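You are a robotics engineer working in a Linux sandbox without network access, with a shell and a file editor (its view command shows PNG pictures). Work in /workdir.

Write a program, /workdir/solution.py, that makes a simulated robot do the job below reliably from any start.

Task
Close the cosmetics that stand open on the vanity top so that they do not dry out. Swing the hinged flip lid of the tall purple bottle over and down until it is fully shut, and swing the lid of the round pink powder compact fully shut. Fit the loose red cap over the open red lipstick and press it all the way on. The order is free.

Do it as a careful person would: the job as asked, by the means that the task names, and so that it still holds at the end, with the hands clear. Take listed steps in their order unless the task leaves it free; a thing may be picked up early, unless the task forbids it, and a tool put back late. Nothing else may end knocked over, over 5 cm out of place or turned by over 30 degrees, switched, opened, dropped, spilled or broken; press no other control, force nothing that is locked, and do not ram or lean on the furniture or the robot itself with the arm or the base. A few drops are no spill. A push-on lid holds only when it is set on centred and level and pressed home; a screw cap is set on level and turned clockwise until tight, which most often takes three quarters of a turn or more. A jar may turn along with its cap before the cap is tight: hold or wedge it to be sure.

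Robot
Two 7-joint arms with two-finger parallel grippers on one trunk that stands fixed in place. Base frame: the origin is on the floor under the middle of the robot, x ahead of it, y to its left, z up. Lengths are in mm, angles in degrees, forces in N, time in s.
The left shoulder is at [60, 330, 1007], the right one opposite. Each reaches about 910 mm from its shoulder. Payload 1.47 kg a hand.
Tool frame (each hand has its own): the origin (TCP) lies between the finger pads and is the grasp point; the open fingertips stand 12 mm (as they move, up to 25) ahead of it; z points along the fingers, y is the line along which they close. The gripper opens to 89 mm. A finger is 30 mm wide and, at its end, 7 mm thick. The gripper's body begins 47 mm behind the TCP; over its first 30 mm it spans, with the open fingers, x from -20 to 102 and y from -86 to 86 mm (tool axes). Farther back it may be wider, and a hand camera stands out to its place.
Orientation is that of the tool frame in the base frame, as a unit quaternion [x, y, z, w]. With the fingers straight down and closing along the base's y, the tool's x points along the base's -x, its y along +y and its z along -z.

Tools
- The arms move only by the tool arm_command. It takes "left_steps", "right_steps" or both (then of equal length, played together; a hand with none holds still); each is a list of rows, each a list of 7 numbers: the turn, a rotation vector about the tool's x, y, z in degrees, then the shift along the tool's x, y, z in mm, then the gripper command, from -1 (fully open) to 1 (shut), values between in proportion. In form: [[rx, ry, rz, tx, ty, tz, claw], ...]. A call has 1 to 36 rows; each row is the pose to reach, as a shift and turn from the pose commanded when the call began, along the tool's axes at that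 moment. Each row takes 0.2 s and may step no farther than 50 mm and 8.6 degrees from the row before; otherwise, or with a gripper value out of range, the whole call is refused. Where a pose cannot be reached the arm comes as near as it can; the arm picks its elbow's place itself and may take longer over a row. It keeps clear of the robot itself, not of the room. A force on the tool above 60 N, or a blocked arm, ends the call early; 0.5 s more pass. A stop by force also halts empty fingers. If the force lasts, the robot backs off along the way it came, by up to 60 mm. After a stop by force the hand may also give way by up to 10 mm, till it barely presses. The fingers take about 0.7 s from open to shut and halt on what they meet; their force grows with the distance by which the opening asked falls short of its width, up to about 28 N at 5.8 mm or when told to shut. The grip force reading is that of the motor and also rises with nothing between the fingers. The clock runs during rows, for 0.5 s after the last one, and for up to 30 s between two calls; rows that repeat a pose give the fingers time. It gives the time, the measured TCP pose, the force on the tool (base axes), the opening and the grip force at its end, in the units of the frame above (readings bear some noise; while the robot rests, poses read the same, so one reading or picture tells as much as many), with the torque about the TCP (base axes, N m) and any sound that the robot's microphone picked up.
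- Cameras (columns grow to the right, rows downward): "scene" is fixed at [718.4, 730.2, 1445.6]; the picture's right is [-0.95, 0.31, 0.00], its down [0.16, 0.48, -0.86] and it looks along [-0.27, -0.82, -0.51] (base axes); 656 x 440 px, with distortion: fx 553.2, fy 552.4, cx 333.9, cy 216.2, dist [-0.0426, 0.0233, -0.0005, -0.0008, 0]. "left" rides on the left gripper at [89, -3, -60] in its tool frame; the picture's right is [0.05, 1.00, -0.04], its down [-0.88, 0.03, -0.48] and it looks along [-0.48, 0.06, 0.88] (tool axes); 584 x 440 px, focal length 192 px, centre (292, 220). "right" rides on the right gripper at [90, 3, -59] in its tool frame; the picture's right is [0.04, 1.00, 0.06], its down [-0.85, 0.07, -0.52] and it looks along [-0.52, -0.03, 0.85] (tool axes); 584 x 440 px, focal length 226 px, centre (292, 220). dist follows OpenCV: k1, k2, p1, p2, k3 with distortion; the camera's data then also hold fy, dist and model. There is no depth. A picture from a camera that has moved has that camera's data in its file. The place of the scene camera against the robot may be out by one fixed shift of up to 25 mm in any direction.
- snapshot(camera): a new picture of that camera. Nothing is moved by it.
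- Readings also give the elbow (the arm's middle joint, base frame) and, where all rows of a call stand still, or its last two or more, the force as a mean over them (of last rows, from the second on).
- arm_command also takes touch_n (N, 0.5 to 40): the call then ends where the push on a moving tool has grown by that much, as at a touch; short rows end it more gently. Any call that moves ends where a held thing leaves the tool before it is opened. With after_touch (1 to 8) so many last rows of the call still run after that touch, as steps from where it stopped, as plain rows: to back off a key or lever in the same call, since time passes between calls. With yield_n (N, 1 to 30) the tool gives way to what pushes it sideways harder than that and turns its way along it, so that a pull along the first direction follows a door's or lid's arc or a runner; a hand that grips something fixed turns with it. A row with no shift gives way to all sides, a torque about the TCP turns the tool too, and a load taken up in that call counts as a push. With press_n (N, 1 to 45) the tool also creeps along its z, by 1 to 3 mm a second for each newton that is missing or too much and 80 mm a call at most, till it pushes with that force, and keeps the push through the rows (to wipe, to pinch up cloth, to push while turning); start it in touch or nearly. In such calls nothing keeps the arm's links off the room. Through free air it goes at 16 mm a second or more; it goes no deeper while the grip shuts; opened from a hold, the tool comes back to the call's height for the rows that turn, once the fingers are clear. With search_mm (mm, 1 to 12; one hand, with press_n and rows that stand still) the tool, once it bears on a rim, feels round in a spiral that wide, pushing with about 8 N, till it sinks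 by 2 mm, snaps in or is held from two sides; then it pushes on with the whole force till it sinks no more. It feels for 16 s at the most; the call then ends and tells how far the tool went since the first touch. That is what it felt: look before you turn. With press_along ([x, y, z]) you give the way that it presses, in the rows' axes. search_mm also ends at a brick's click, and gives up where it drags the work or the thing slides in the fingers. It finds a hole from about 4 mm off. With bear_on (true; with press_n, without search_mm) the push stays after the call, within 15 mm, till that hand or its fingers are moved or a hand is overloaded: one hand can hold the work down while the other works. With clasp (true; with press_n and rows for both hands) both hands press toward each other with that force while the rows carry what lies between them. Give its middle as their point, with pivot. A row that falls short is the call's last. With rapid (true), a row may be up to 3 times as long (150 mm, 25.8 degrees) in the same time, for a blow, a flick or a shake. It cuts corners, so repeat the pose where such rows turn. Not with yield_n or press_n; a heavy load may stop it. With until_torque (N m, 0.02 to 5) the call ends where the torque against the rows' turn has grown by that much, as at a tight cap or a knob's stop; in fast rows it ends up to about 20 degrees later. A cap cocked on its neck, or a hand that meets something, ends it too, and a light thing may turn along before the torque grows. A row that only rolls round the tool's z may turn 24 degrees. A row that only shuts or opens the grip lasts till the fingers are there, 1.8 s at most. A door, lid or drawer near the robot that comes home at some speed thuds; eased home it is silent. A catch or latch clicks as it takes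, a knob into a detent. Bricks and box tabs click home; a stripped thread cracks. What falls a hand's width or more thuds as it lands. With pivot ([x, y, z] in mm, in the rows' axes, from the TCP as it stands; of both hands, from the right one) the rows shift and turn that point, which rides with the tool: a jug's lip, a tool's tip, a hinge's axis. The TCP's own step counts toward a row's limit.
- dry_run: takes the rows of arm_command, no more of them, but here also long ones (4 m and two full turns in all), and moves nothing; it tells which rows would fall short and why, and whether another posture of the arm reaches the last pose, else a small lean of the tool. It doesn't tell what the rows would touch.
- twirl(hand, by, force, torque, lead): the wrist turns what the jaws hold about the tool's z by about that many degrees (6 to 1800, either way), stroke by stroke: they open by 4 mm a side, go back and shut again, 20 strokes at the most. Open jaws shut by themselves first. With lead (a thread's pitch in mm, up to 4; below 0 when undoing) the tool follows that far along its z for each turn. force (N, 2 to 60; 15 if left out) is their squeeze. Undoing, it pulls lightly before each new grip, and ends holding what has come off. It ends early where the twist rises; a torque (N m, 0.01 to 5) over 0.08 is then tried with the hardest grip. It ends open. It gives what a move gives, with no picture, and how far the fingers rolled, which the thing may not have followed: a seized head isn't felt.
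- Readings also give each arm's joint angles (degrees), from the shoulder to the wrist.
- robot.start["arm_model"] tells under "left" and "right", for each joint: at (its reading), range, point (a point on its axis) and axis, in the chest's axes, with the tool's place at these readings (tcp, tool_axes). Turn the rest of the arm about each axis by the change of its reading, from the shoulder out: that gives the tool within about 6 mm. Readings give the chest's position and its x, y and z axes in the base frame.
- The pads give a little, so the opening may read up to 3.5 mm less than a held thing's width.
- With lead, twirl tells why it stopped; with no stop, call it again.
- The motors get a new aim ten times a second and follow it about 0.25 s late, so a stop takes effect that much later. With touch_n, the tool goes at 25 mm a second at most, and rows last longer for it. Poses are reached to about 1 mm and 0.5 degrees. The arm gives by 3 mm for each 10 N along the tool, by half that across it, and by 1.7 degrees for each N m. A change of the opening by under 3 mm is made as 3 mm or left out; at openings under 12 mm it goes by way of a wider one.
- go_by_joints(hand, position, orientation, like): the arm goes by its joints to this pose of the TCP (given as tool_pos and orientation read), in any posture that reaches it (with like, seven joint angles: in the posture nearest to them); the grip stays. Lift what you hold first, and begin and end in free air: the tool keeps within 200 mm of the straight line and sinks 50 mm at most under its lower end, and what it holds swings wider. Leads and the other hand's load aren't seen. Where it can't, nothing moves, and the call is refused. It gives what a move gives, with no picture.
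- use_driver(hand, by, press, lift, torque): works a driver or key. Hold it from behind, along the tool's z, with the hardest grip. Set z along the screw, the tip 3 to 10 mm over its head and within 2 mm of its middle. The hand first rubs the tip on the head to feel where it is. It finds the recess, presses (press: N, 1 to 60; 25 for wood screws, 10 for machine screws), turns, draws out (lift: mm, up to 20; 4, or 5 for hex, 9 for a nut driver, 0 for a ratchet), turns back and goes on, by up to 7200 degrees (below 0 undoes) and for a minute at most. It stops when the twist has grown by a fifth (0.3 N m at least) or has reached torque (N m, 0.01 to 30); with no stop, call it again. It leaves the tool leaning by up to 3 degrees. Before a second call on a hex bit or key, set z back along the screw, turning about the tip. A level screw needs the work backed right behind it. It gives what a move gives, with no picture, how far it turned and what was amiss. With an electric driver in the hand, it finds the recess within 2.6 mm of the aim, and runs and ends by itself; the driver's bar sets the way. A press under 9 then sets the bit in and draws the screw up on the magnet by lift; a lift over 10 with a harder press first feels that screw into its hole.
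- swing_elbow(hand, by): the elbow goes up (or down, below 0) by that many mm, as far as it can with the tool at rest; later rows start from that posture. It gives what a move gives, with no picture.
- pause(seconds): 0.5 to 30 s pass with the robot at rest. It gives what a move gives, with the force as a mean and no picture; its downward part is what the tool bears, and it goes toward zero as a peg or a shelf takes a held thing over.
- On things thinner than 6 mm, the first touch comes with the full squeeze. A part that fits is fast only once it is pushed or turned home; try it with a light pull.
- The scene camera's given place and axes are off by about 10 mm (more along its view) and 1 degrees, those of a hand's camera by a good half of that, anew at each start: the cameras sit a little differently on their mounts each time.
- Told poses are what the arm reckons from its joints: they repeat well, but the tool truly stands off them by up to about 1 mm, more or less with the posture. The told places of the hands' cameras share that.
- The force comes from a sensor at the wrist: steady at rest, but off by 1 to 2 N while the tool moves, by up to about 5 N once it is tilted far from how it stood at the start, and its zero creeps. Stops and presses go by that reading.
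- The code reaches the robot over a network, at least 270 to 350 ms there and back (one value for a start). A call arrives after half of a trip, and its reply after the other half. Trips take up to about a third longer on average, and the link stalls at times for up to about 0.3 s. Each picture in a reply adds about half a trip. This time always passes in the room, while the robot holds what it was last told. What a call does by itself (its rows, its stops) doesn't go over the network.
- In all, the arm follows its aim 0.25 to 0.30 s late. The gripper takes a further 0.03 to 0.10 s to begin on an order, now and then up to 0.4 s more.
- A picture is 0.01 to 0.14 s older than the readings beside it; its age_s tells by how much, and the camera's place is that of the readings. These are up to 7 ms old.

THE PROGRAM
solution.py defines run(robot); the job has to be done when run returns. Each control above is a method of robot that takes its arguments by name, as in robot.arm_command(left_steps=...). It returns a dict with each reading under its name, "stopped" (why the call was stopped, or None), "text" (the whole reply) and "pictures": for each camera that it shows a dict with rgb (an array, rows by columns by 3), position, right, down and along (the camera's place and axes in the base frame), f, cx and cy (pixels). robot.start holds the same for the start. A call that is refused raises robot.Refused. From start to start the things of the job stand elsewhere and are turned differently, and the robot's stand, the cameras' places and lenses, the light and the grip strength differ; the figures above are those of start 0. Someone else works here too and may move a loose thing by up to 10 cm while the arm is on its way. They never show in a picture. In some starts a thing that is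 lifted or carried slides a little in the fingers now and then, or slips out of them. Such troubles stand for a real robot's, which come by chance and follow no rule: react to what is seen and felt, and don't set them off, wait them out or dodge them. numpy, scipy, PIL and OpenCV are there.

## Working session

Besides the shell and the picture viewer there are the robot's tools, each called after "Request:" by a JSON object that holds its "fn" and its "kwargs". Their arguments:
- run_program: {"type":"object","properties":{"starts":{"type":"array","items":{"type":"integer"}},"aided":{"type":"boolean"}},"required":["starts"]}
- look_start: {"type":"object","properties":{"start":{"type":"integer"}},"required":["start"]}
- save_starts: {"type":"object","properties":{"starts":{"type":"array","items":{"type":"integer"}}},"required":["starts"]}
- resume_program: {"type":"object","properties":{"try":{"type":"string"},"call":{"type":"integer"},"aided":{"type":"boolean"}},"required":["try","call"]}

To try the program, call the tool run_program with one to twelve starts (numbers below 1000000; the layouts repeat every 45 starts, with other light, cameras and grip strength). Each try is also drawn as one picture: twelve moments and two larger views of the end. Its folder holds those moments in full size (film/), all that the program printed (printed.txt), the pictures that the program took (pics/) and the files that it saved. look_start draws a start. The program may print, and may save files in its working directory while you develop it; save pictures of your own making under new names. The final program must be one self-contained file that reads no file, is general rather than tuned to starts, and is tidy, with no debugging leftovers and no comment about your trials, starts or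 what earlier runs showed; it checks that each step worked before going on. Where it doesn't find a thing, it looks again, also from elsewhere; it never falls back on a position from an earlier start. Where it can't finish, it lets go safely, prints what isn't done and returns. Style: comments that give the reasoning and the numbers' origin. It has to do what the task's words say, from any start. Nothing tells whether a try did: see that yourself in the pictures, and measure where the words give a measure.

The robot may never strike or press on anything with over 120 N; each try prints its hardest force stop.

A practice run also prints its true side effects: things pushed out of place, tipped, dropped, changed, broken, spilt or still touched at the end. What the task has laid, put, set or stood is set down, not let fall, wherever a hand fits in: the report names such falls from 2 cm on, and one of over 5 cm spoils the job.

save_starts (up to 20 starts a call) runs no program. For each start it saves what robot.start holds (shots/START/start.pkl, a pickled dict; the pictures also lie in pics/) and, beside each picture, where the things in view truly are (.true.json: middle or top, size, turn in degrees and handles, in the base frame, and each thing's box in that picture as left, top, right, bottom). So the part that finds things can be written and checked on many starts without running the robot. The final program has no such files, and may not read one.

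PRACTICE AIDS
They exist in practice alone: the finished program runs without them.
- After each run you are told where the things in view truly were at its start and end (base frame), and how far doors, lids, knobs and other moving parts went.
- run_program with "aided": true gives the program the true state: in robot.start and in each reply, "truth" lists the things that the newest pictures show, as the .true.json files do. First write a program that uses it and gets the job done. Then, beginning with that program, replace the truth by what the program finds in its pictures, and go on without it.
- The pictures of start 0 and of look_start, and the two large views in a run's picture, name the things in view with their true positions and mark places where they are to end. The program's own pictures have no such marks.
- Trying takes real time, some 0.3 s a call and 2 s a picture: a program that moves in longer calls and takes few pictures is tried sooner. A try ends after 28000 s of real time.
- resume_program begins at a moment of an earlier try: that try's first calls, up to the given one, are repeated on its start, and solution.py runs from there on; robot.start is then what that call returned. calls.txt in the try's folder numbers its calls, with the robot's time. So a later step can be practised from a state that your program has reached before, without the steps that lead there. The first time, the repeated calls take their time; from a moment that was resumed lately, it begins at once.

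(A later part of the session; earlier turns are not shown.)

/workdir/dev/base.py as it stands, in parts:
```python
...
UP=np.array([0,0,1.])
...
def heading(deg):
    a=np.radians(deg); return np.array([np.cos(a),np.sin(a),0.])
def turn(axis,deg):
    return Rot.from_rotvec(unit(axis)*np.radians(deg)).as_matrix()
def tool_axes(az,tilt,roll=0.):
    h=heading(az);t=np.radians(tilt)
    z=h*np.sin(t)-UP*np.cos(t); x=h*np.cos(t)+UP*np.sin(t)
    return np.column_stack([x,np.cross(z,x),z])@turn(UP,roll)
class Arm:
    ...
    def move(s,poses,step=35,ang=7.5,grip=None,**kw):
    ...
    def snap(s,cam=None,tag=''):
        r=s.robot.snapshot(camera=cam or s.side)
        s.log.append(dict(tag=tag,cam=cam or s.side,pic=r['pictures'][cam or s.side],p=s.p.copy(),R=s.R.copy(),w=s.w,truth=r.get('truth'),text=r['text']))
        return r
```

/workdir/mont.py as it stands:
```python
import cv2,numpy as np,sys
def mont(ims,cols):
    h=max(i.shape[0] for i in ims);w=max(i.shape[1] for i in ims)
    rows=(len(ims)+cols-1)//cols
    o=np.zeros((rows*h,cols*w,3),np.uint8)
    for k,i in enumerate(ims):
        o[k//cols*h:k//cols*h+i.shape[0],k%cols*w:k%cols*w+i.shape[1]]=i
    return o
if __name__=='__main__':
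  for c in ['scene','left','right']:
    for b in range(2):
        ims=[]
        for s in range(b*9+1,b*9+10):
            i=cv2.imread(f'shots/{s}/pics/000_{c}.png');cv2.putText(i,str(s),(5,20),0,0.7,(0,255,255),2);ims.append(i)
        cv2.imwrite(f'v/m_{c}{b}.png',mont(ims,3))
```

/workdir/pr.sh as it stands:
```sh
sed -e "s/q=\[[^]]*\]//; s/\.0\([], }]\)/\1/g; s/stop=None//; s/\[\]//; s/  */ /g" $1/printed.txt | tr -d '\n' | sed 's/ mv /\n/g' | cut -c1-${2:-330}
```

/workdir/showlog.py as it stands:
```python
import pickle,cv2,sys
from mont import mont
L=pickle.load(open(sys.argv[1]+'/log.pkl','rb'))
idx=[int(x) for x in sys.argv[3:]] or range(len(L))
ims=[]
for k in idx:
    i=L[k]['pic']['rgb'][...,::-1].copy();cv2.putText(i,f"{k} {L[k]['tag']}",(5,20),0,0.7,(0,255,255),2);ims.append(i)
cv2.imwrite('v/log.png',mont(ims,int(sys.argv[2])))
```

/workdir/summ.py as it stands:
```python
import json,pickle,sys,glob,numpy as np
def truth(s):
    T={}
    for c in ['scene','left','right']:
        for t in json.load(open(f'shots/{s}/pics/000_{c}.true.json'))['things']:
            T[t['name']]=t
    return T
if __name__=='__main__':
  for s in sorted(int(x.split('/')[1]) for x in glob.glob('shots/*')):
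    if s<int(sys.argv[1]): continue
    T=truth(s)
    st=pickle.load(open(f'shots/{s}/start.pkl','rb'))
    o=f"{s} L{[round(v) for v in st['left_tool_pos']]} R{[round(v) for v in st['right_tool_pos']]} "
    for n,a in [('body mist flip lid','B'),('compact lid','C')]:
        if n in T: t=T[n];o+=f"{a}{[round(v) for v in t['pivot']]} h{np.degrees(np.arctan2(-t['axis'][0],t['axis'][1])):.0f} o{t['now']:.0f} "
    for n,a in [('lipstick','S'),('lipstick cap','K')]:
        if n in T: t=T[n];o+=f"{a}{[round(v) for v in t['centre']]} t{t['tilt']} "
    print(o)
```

```bash
cd /workdir; D=$(ls -d runs/* | tail -1); sh pr.sh $D 420; python3 showlog.py $D 3 1 2 4 5 6 9 11 14 15
```

```text
t=5.3 p=[ 600.4 120. 1100.2] err=[0.4 0. 0.2] 0.30 F=[0.1 0. 0. ] w=35.6 
t=7.9 p=[515.8 185.3 956.1] err=[-0.4 0.2 0.1] 0.09 F=[ 0.5 -0.1 -0.2] w=35.6 
t=10.4 p=[546.5 171.9 906. ] err=[ 0.6 -0.3 0.5] 0.17 F=[ 0.3 -0.2 -0.2] w=35.6  | pact lid [566, 164, 871] 103.7 | compact [565, 115, 831] -1 0
t=12.3 p=[546.1 172. 905.6] err=[ 0.2 -0.2 0.1] 0.17 F=[ 0.2 -0.2 -0.3] w=6.8  | pact lid [566, 163, 871] 103.4 | compact [565, 115, 831] -1 0
t=14.3 p=[545.8 149.6 908.7] err=[0.3 0.4 0.1] 0.24 F=[0. 0.2 0.4] w=6.8 85 | pact lid [566, 152, 873] 84.5 | compact [565, 116, 831] -1 0
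t=16.4 p=[544.8 125.2 903.4] err=[-0.2 0.4 -0.1] 0.28 F=[ 0.5 -0.2 -0.1] w=6.8 65 | pact lid [565, 140, 871] 64.6 | compact [565, 116, 831] -1 0
t=18.4 p=[543.7 103.4 890.6] err=[-0.8 -0.3 0.2] 0.33 F=[ 0.2 -0.2 -0.4] w=6.8 45 | pact lid [565, 129, 865] 44.8 | compact [565, 116, 832] -1 0
t=20.6 p=[543.8 103.7 890.9] err=[-0.7 0. 0.5] 0.40 F=[ 0.3 -0.1 -0.2] w=20  | pact lid [565, 129, 865] 45.1 | compact [564, 115, 831] -1 0
t=23.5 p=[524. 79.7 915.3] err=[-0.1 0.1 0.4] 0.20 F=[ 0.5 0. -0.2] w=20  | pact lid [565, 129, 865] 45.1 | compact [564, 115, 831] -1 0
t=25.9 p=[530.3 86.2 964.9] err=[-40.7 -41.3 4.1] 41.77 F=[ 0.2 -0.3 -0.2] w=20 ['left hand out of reach, approached as far as the arm can: row 4 (row 4: the arm would meet the other arm; short by 10 mm and 7 degrees)']
t=28.2 p=[537.8 111.2 933.3] err=[-33.2 -16.3 12.5] 41.68 F=[ 0.5 -0.4 0.1] w=0  | pact lid [565, 129, 865] 45.1 | compact [564, 115, 831] -1 0
t=30.1 p=[544.6 103.3 912.9] err=[-26. -5. 4.9] 41.74 F=[ 0.6 -0.3 -0.4] w=0 35 | pact lid [565, 129, 865] 45.1 | compact [564, 115, 831] -1 0
t=31.9 p=[549.6 103.6 897.1] err=[-20.8 5.5 2.6] 41.68 F=[ 0.2 -0.5 0.1] w=0 20 | pact lid [567, 131, 859] 31.4 | compact [567, 124, 831] 1 0
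t=33.8 p=[553. 107.6 884.1] err=[-17.3 14.7 2.1] 41.69 F=[ 0.4 -0.1 -0.1] w=0 8 | pact lid [569, 133, 852] 18.0 | compact [569, 130, 831] 1 0
t=35.6 p=[554.4 109.1 880. ] err=[-15.9 17.3 2.5] 41.74 F=[ 0.4 -0.2 -0.1] w=0 4 | pact lid [569, 132, 849] 13.8 | compact [569, 130, 831] 1 0
t=37.5 p=[556.2 115.3 873.3] err=[-14.1 23.5 -4.2] 41.68 F=[ 0.6 -0.3 0. ] w=0  | pact lid [569, 130, 845] 6.1 | compact [569, 130, 831] 1 0
t=39.4 p=[556.5 114.4 868.1] err=[ 0.3 -0.9 -5.2] 0.27 F=[ 0.4 -0.2 6. ] w=0 ['heard: click'] | pact lid [570, 130, 841] -0.0 | compact [570, 130, 831] 1 0
t=41.2 p=[556.8 114.1 867.2] err=[ 0.3 -0.3 -0.9] 0.30 F=[-2.9 0.5 15.7] w=0  | pact lid [570, 130, 841] -0.0 | compact [570, 130, 831] 1 0
t=43.1 p=[557.8 113.9 866.5] err=[ 1. -0.2 -0.7] 0.36 F=[-3.7 0.6 25.5] w=0  | pact lid [571, 130, 841] -0.0 | compact [571, 130, 831] 1 0
t=45.1 p=[557. 115.3 912.6] err=[ -0.8 1.4 -13.9] 0.73 F=[ 0. -0.1 -0.2] w=0  | pact lid [567, 124, 841] -0.0 | compact [567, 124, 831] -2 0
t=47.7 p=[533.8 1.6 937.5] err=[ -0.3 1.2 -12.9] 1.05 F=[ 0.6 -0.1 -0.2] w=48.8 
t=49.2 p=[552.2 -13.8 856.5] err=[ -1.9 0.8 -13.9] 0.86 F=[ 0.2 -0.4 -0.1] w=49.1 
t=51.1 p=[552.3 -13.2 857. ] err=[ -1.8 1.4 -13.4] 0.86 F=[ 0.1 -0.2 -0.1] w=19.6  | lipstick [670, 102, 859] 120 0 | tick cap [559, -18, 848] 150 0
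t=53 p=[553.3 -12.5 937.1] err=[ -0.8 2.1 -13.3] 0.86 F=[ 0.3 -0.4 -0.4] w=19.6  | lipstick [670, 102, 859] 120 0 | tick cap [560, -17, 929] 150 1
t=55.4 p=[663.2 106.4 934.4] err=[ -0.9 2. -16. ] 0.86 F=[ 0.4 -0.2 -0.1] w=19.6  | lipstick [670, 102, 859] 120 0 | tick cap [670, 102, 926] 150 1
t=58 p=[663.3 106.4 919.7] err=[ -0.8 2. -15.7] 0.86 F=[ 0. -0.4 -0.3] w=19.6  | lipstick [670, 102, 859] 120 0 | tick cap [670, 102, 911] 150 1
t=59.4 p=[663.5 106.3 909.5] err=[ -0.6 1.9 -15.9] 0.86 F=[ 0.1 -0.2 -0.3] w=19.6  | lipstick [670, 102, 859] 120 0 | tick cap [670, 101, 901] 150 1
t=60.7 p=[663.7 106.5 902.8] err=[ -0.4 2.1 -14.6] 0.86 F=[ 0.5 -0.1 1.1] w=19.6  | lipstick [670, 102, 859] 120 0 | tick cap [671, 102, 894] 150 1
t=61.8 p=[664. 106.2 902.7] err=[ -0.1 1.8 -10.7] 0.66 F=[0.9 0.4 6.5] w=19.6  | lipstick [670, 102, 859] 120 0 | tick cap [671, 101, 894] 150 1
t=62.8 p=[664.2 105.9 902.7] err=[ 0.1 1.5 -6.7] 0.72 F=[-1.7 0. 12.2] w=19.6  | lipstick [671, 102, 859] 120 0 | tick cap [671, 101, 894] 150 1
t=63.9 p=[664.4 106. 902.7] err=[ 0.3 1.6 -3.7] 0.75 F=[-1.7 0.6 15.9] w=19.6  | lipstick [671, 102, 859] 120 0 | tick cap [672, 101, 894] 150 1
t=64.9 p=[664.7 106. 902.7] err=[ 0.6 1.6 -1.7] 0.86 F=[-2.1 0.8 18. ] w=19.6  | lipstick [671, 102, 859] 120 0 | tick cap [672, 101, 894] 150 1
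t=66 p=[665.4 106.1 902.7] err=[1.3 1.7 0.3] 0.99 F=[-3.6 0.8 21. ] w=19.6  | lipstick [671, 102, 859] 120 0 | tick cap [672, 101, 894] 150 1
t=67.1 p=[665.7 106.1 902.7] err=[1.6 1.7 2.3] 1.05 F=[-3.1 1. 23.3] w=19.6  | lipstick [672, 102, 859] 120 0 | tick cap [673, 101, 894] 150 1
t=68.2 p=[665.9 106.1 902.7] err=[1.8 1.7 4.3] 1.13 F=[-4.4 1.1 26. ] w=19.6  | lipstick [672, 102, 859] 120 0 | tick cap [673, 101, 894] 150 1
t=69.2 p=[666.5 105.9 902.6] err=[2.4 1.5 6.2] 1.40 F=[-4.7 0.7 28.1] w=19.6  | lipstick [672, 102, 859] 120 0 | tick cap [674, 101, 894] 150 1
t=70.3 p=[667.2 105.5 902.2] err=[3.1 1.1 8.8] 1.50 F=[-5. 0.2 31.5] w=19.6  | lipstick [673, 102, 859] 120 0 | tick cap [674, 101, 894] 149 0
t=71.3 p=[667.7 105.3 901.9] err=[ 3.6 0.9 11.5] 1.66 F=[-4.3 -0.1 33.7] w=19.6  | lipstick [673, 102, 859] 120 0 | tick cap [674, 101, 894] 148 0
t=72.4 p=[668.3 104.8 901.3] err=[ 4.2 0.4 13.9] 1.96 F=[-4.2 0.1 36.6] w=19.3  | lipstick [673, 101, 859] 119 0 | tick cap [675, 100, 894] 147 1
t=74.3 p=[666.4 105.2 894.1] err=[2.3 0.8 6.7] 1.42 F=[ 2.4 -1. 13.8] w=19.3  | lipstick [671, 101, 859] 120 1 | tick cap [672, 101, 887] 147 3
t=76.2 p=[667.8 105.3 883.3] err=[ 1.4 0.1 -10.8] 0.91 F=[-4.9 0.5 35.9] w=19.3 ['heard: snap'] | lipstick [673, 101, 860] 120 1 | tick cap [674, 101, 877] 146 2
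t=78.7 p=[662. 106.6 854.7] err=[ -5.8 1.3 -28.6] 2.47 F=[-0.1 -0.8 -0.1] w=43.9 
t=80 p=[663.8 105.4 914.3] err=[ -4. 0.1 -29. ] 2.47 F=[ 0.2 -0.6 -0.2] w=43.9  | lipstick [672, 100, 859] 119 0 | tick cap [672, 100, 877] 146 0 
```

View /workdir/v/log.png

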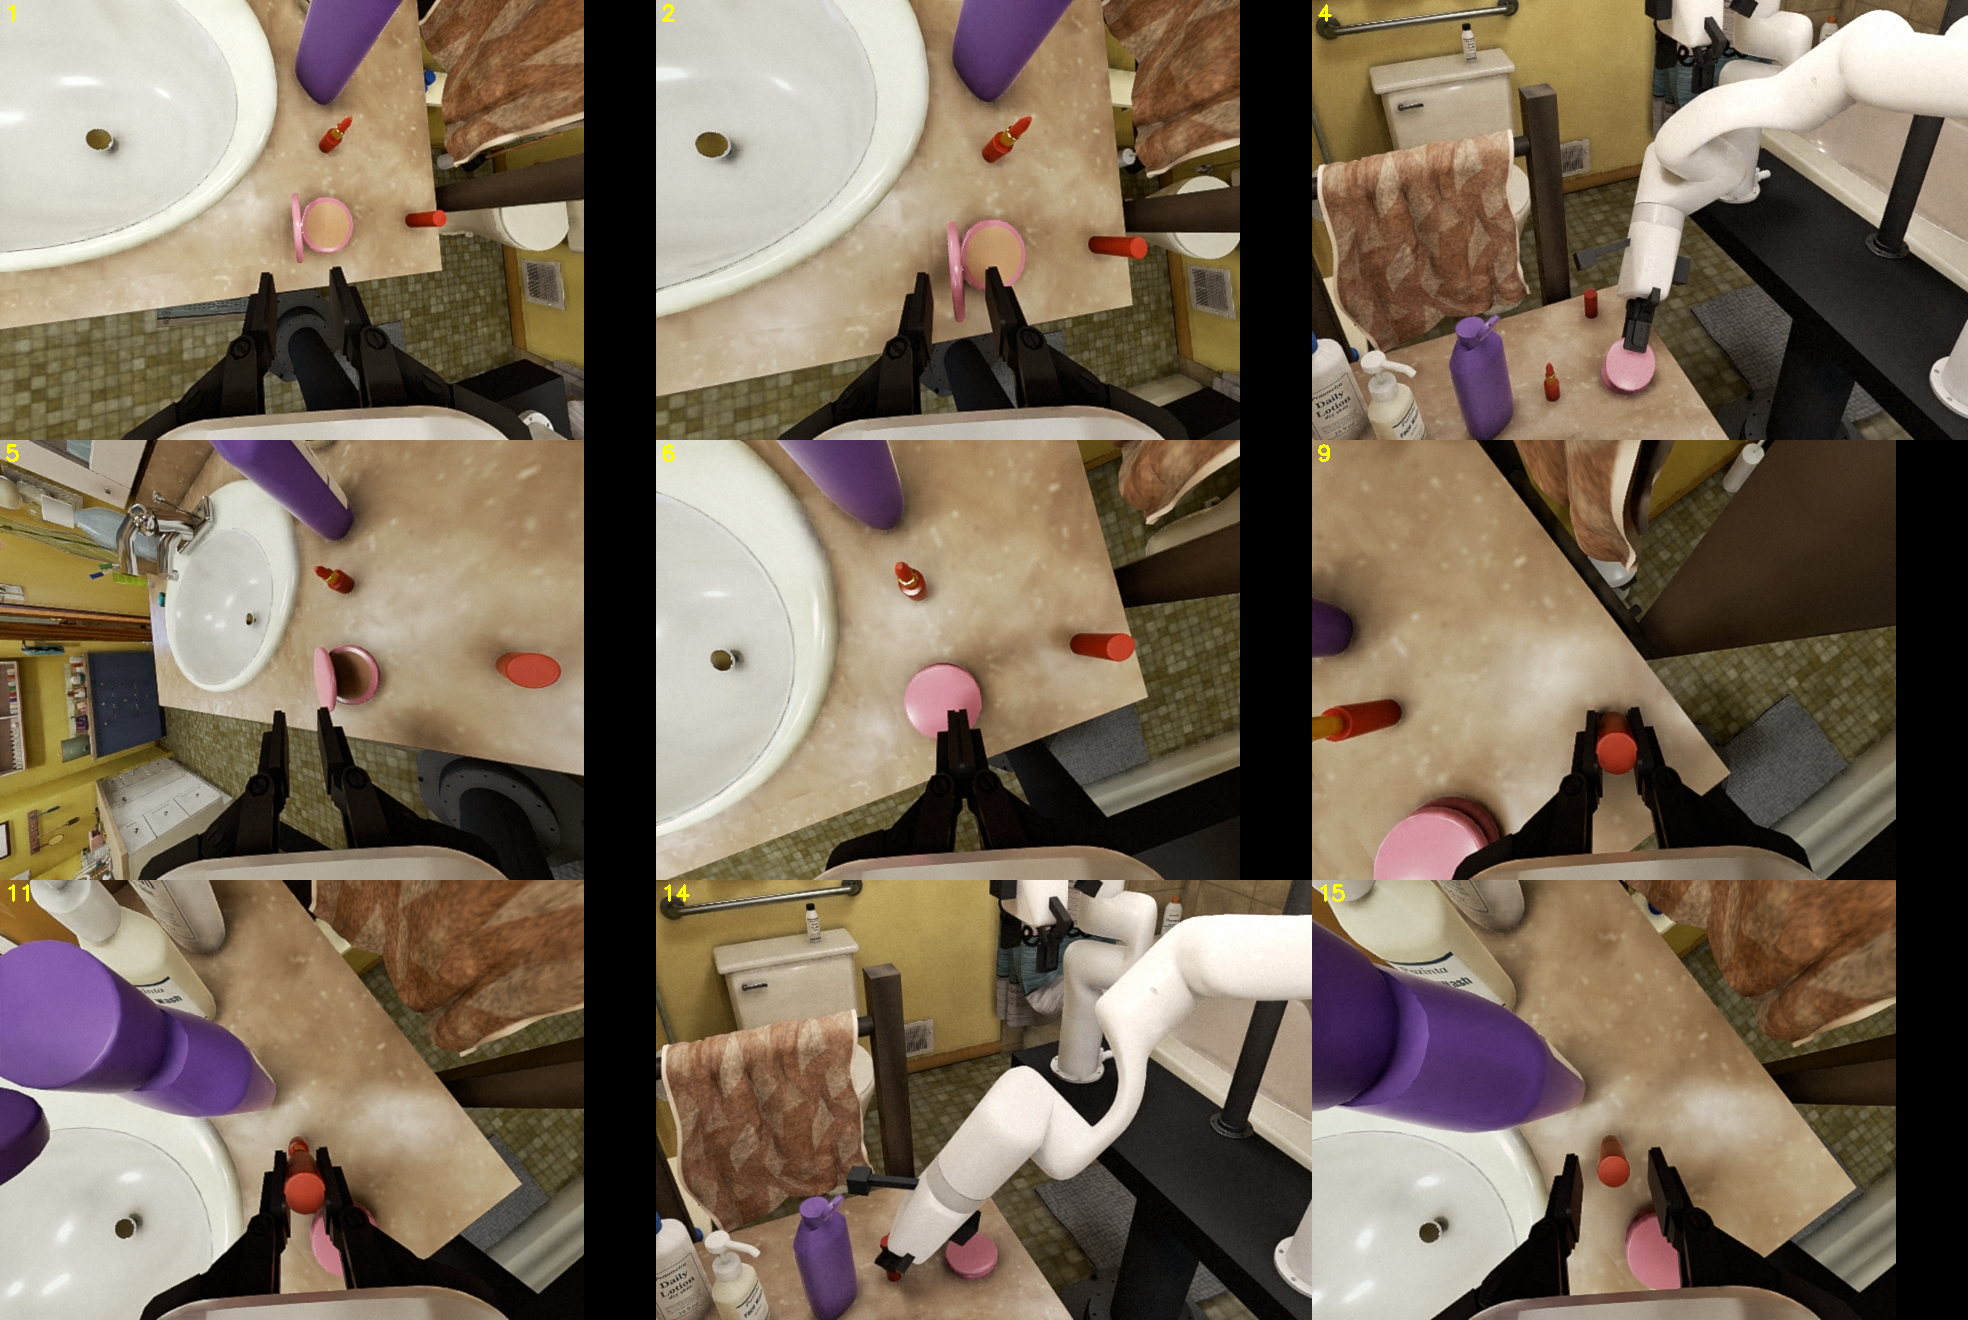

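```bash
cd /workdir
cat > t1.py <<'E'
import pickle,glob,numpy as np,cv2
from summ import truth
def proj(c,X):
    d=np.atleast_2d(X)-c['position'];x=d@c['right']/(d@c['along']);y=d@c['down']/(d@c['along'])
    if 'dist' in c:
        r=x*x+y*y;k=1+c['dist'][0]*r+c['dist'][1]*r*r;x,y=x*k,y*k
    return np.c_[c['cx']+c['f']*x,c['cy']+c.get('fy',c['f'])*y]
M=set()
for s in range(32):
    st=pickle.load(open(f'shots/{s}/start.pkl','rb'));T=truth(s)
    for n,c in st['pictures'].items(): M.add((n,c.get('model'),c['rgb'].shape))
    c=st['pictures']['left'];im=c['rgb']
    from scipy.spatial.transform import Rotation as Rot
    R=Rot.from_quat(st['left_orientation']).as_matrix()
    S=np.array(T['lipstick']['centre']);B=T['body mist flip lid'];h=np.array([B['axis'][1],-B['axis'][0],0]);Bc=B['pivot']-16*h-[0,0,130]
    C=T['compact lid'];h=np.array([C['axis'][1],-C['axis'][0],0])
    o=[]
    for X in [S-[0,0,18],Bc,C['pivot']-69*h,C['pivot']-50*h,C['pivot']-95*h-[0,0,10]]:
        u,v=proj(c,X)[0].round().astype(int);o.append(im[min(v,439),u].tolist())
    print(s,(R.T@(c['position']-st['left_tool_pos'])).round(),(R.T@c['along']).round(2),*o)
print(M)
E
python3 t1.py
```

```text
0 [ 88.  -4. -60.] [-0.48  0.06  0.88] [95, 39, 25] [77, 58, 99] [192, 168, 157] [191, 181, 147] [169, 162, 132]
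1 [ 87.   5. -61.] [-0.52  0.03  0.86] [106, 29, 22] [92, 67, 103] [203, 164, 160] [201, 181, 144] [211, 195, 159]
2 [ 86.  -2. -60.] [-0.53 -0.03  0.85] [110, 9, 9] [196, 165, 154] [216, 152, 135] [233, 174, 138] [204, 154, 116]
3 [ 85.  -4. -58.] [-0.47  0.03  0.88] [138, 107, 82] [143, 135, 118] [150, 127, 99] [192, 171, 140] [166, 152, 121]
4 [ 91.  -2. -62.] [-0.57 -0.06  0.82] [88, 21, 7] [78, 53, 88] [182, 142, 138] [186, 161, 133] [175, 150, 122]
5 [ 88.  -1. -59.] [-0.47 -0.02  0.88] [119, 58, 17] [178, 159, 145] [183, 150, 120] [208, 175, 145] [191, 158, 128]
6 [ 94.   1. -63.] [-0.46 -0.02  0.89] [142, 61, 19] [83, 52, 96] [173, 132, 109] [199, 164, 125] [175, 149, 111]
7 [ 90.  -0. -58.] [-0.51 -0.06  0.86] [82, 12, 4] [80, 51, 97] [162, 119, 113] [233, 207, 176] [202, 179, 156]
8 [ 94.   1. -61.] [-0.56 -0.01  0.83] [111, 25, 25] [98, 75, 129] [242, 204, 229] [241, 220, 213] [222, 205, 203]
9 [ 90.   3. -61.] [-0.51  0.02  0.86] [139, 48, 31] [188, 188, 192] [158, 150, 133] [175, 169, 144] [164, 159, 142]
10 [ 90.  -4. -63.] [-0.45 -0.05  0.89] [172, 78, 62] [213, 197, 188] [244, 209, 189] [244, 213, 187] [197, 167, 141]
11 [ 90.  -5. -62.] [-0.48  0.01  0.88] [101, 25, 10] [83, 50, 96] [191, 161, 142] [218, 193, 171] [208, 182, 164]
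12 [ 91.   4. -63.] [-0.53  0.04  0.85] [186, 116, 87] [106, 66, 117] [201, 166, 135] [223, 177, 150] [195, 160, 123]
13 [ 87.   6. -60.] [-0.46  0.07  0.88] [170, 95, 60] [199, 186, 190] [220, 190, 185] [216, 190, 178] [199, 176, 169]
14 [ 95.  -5. -63.] [-0.49  0.04  0.87] [162, 65, 38] [84, 54, 96] [222, 182, 165] [223, 195, 160] [196, 166, 136]
15 [ 94.   2. -60.] [-0.47  0.02  0.88] [251, 191, 193] [215, 194, 175] [196, 151, 123] [233, 195, 146] [219, 163, 129]
16 [ 91.  -0. -59.] [-0.55  0.05  0.83] [132, 43, 30] [85, 60, 111] [187, 157, 147] [207, 188, 156] [197, 183, 160]
17 [ 87.   2. -59.] [-0.57 -0.06  0.82] [132, 64, 50] [104, 73, 147] [225, 197, 166] [229, 199, 164] [210, 184, 161]
18 [ 91.  -1. -58.] [-0.53  0.03  0.85] [97, 24, 13] [88, 67, 118] [205, 170, 164] [194, 167, 146] [178, 152, 134]
19 [ 89.  -6. -62.] [-0.57 -0.03  0.82] [108, 28, 17] [101, 69, 134] [231, 195, 195] [229, 202, 186] [186, 165, 147]
20 [ 88.  -6. -58.] [-0.47  0.04  0.88] [190, 77, 54] [134, 90, 145] [253, 218, 202] [255, 239, 189] [252, 223, 177]
21 [ 89.   2. -58.] [-0.46 -0.03  0.89] [119, 24, 13] [90, 52, 103] [222, 170, 152] [221, 177, 147] [176, 137, 113]
22 [ 90.   6. -62.] [-0.46  0.04  0.89] [159, 68, 43] [103, 66, 119] [206, 169, 149] [233, 198, 169] [200, 167, 139]
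23 [ 93.   5. -59.] [-0.46 -0.06  0.88] [182, 147, 113] [94, 56, 109] [204, 178, 141] [202, 176, 138] [184, 157, 118]
24 [ 84.   2. -59.] [-0.49  0.04  0.87] [133, 32, 18] [94, 57, 110] [215, 158, 151] [216, 175, 138] [200, 165, 133]
25 [ 94.   5. -62.] [-0.52  0.03  0.85] [96, 16, 14] [84, 54, 116] [182, 154, 155] [183, 167, 147] [179, 169, 152]
26 [ 92.   2. -59.] [-0.54 -0.07  0.84] [84, 15, 4] [97, 65, 118] [81, 30, 16] [215, 186, 147] [185, 155, 114]
27 [ 87.  -3. -59.] [-0.54 -0.01  0.84] [95, 13, 9] [151, 127, 141] [229, 190, 154] [221, 181, 142] [198, 160, 136]
28 [ 82.   4. -57.] [-0.52  0.04  0.85] [166, 62, 52] [88, 55, 101] [216, 165, 150] [213, 183, 133] [189, 161, 119]
29 [ 89.  -2. -63.] [-0.53  0.01  0.85] [123, 36, 42] [87, 60, 118] [194, 155, 160] [194, 170, 145] [186, 160, 151]
30 [ 92.   2. -61.] [-0.49  0.03  0.87] [146, 39, 41] [92, 57, 117] [216, 172, 166] [238, 198, 171] [205, 170, 148]
31 [ 91.  -0. -60.] [-0.54 -0.02  0.84] [155, 121, 93] [67, 46, 88] [179, 170, 143] [203, 171, 165] [168, 158, 130]
{('scene', 'radial', (440, 656, 3)), ('right', None, (440, 584, 3)), ('left', None, (440, 584, 3))}
```

```bash
cd /workdir; cat > dev/e4.py <<'E'
def run(robot):
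    a=Arm(robot);b=Arm(robot,'right')
    b.move([([380,-380,1290],turn(UP,-50)@b.R)])
    T={t['name']:t for t in robot.start['truth']}
    W=(np.array(T['compact lid']['pivot'])+T['body mist flip lid']['pivot'])/2;W[2]=820
    d=W-[60,330,0];az=np.degrees(np.arctan2(d[1],d[0]));e1=heading(az);e2=heading(az+90)
    a.move([([a.p[0],a.p[1],1240],tool_axes(az,0,100))],grip=1)
    for u,v,h,da,t in [(-180,0,520,0,40),(-30,150,510,-45,40),(20,20,370,0,35),(-120,-40,370,45,30),(-20,150,370,-60,40),(-170,0,370,0,50)]:
        R=tool_axes(az+da,t)
        p=W+u*e1+v*e2+h*UP-R@[89,0,-60]
        r=a.move([(p,R)])
        if 'out of reach' in r['text']: a.cp,a.cR=a.p.copy(),a.R.copy()
        a.snap()
    pickle.dump(a.log,open('log.pkl','wb'))
    print(' '*3000)
E
cat dev/base.py dev/e4.py > solution.py
```

```text
(no output)
```

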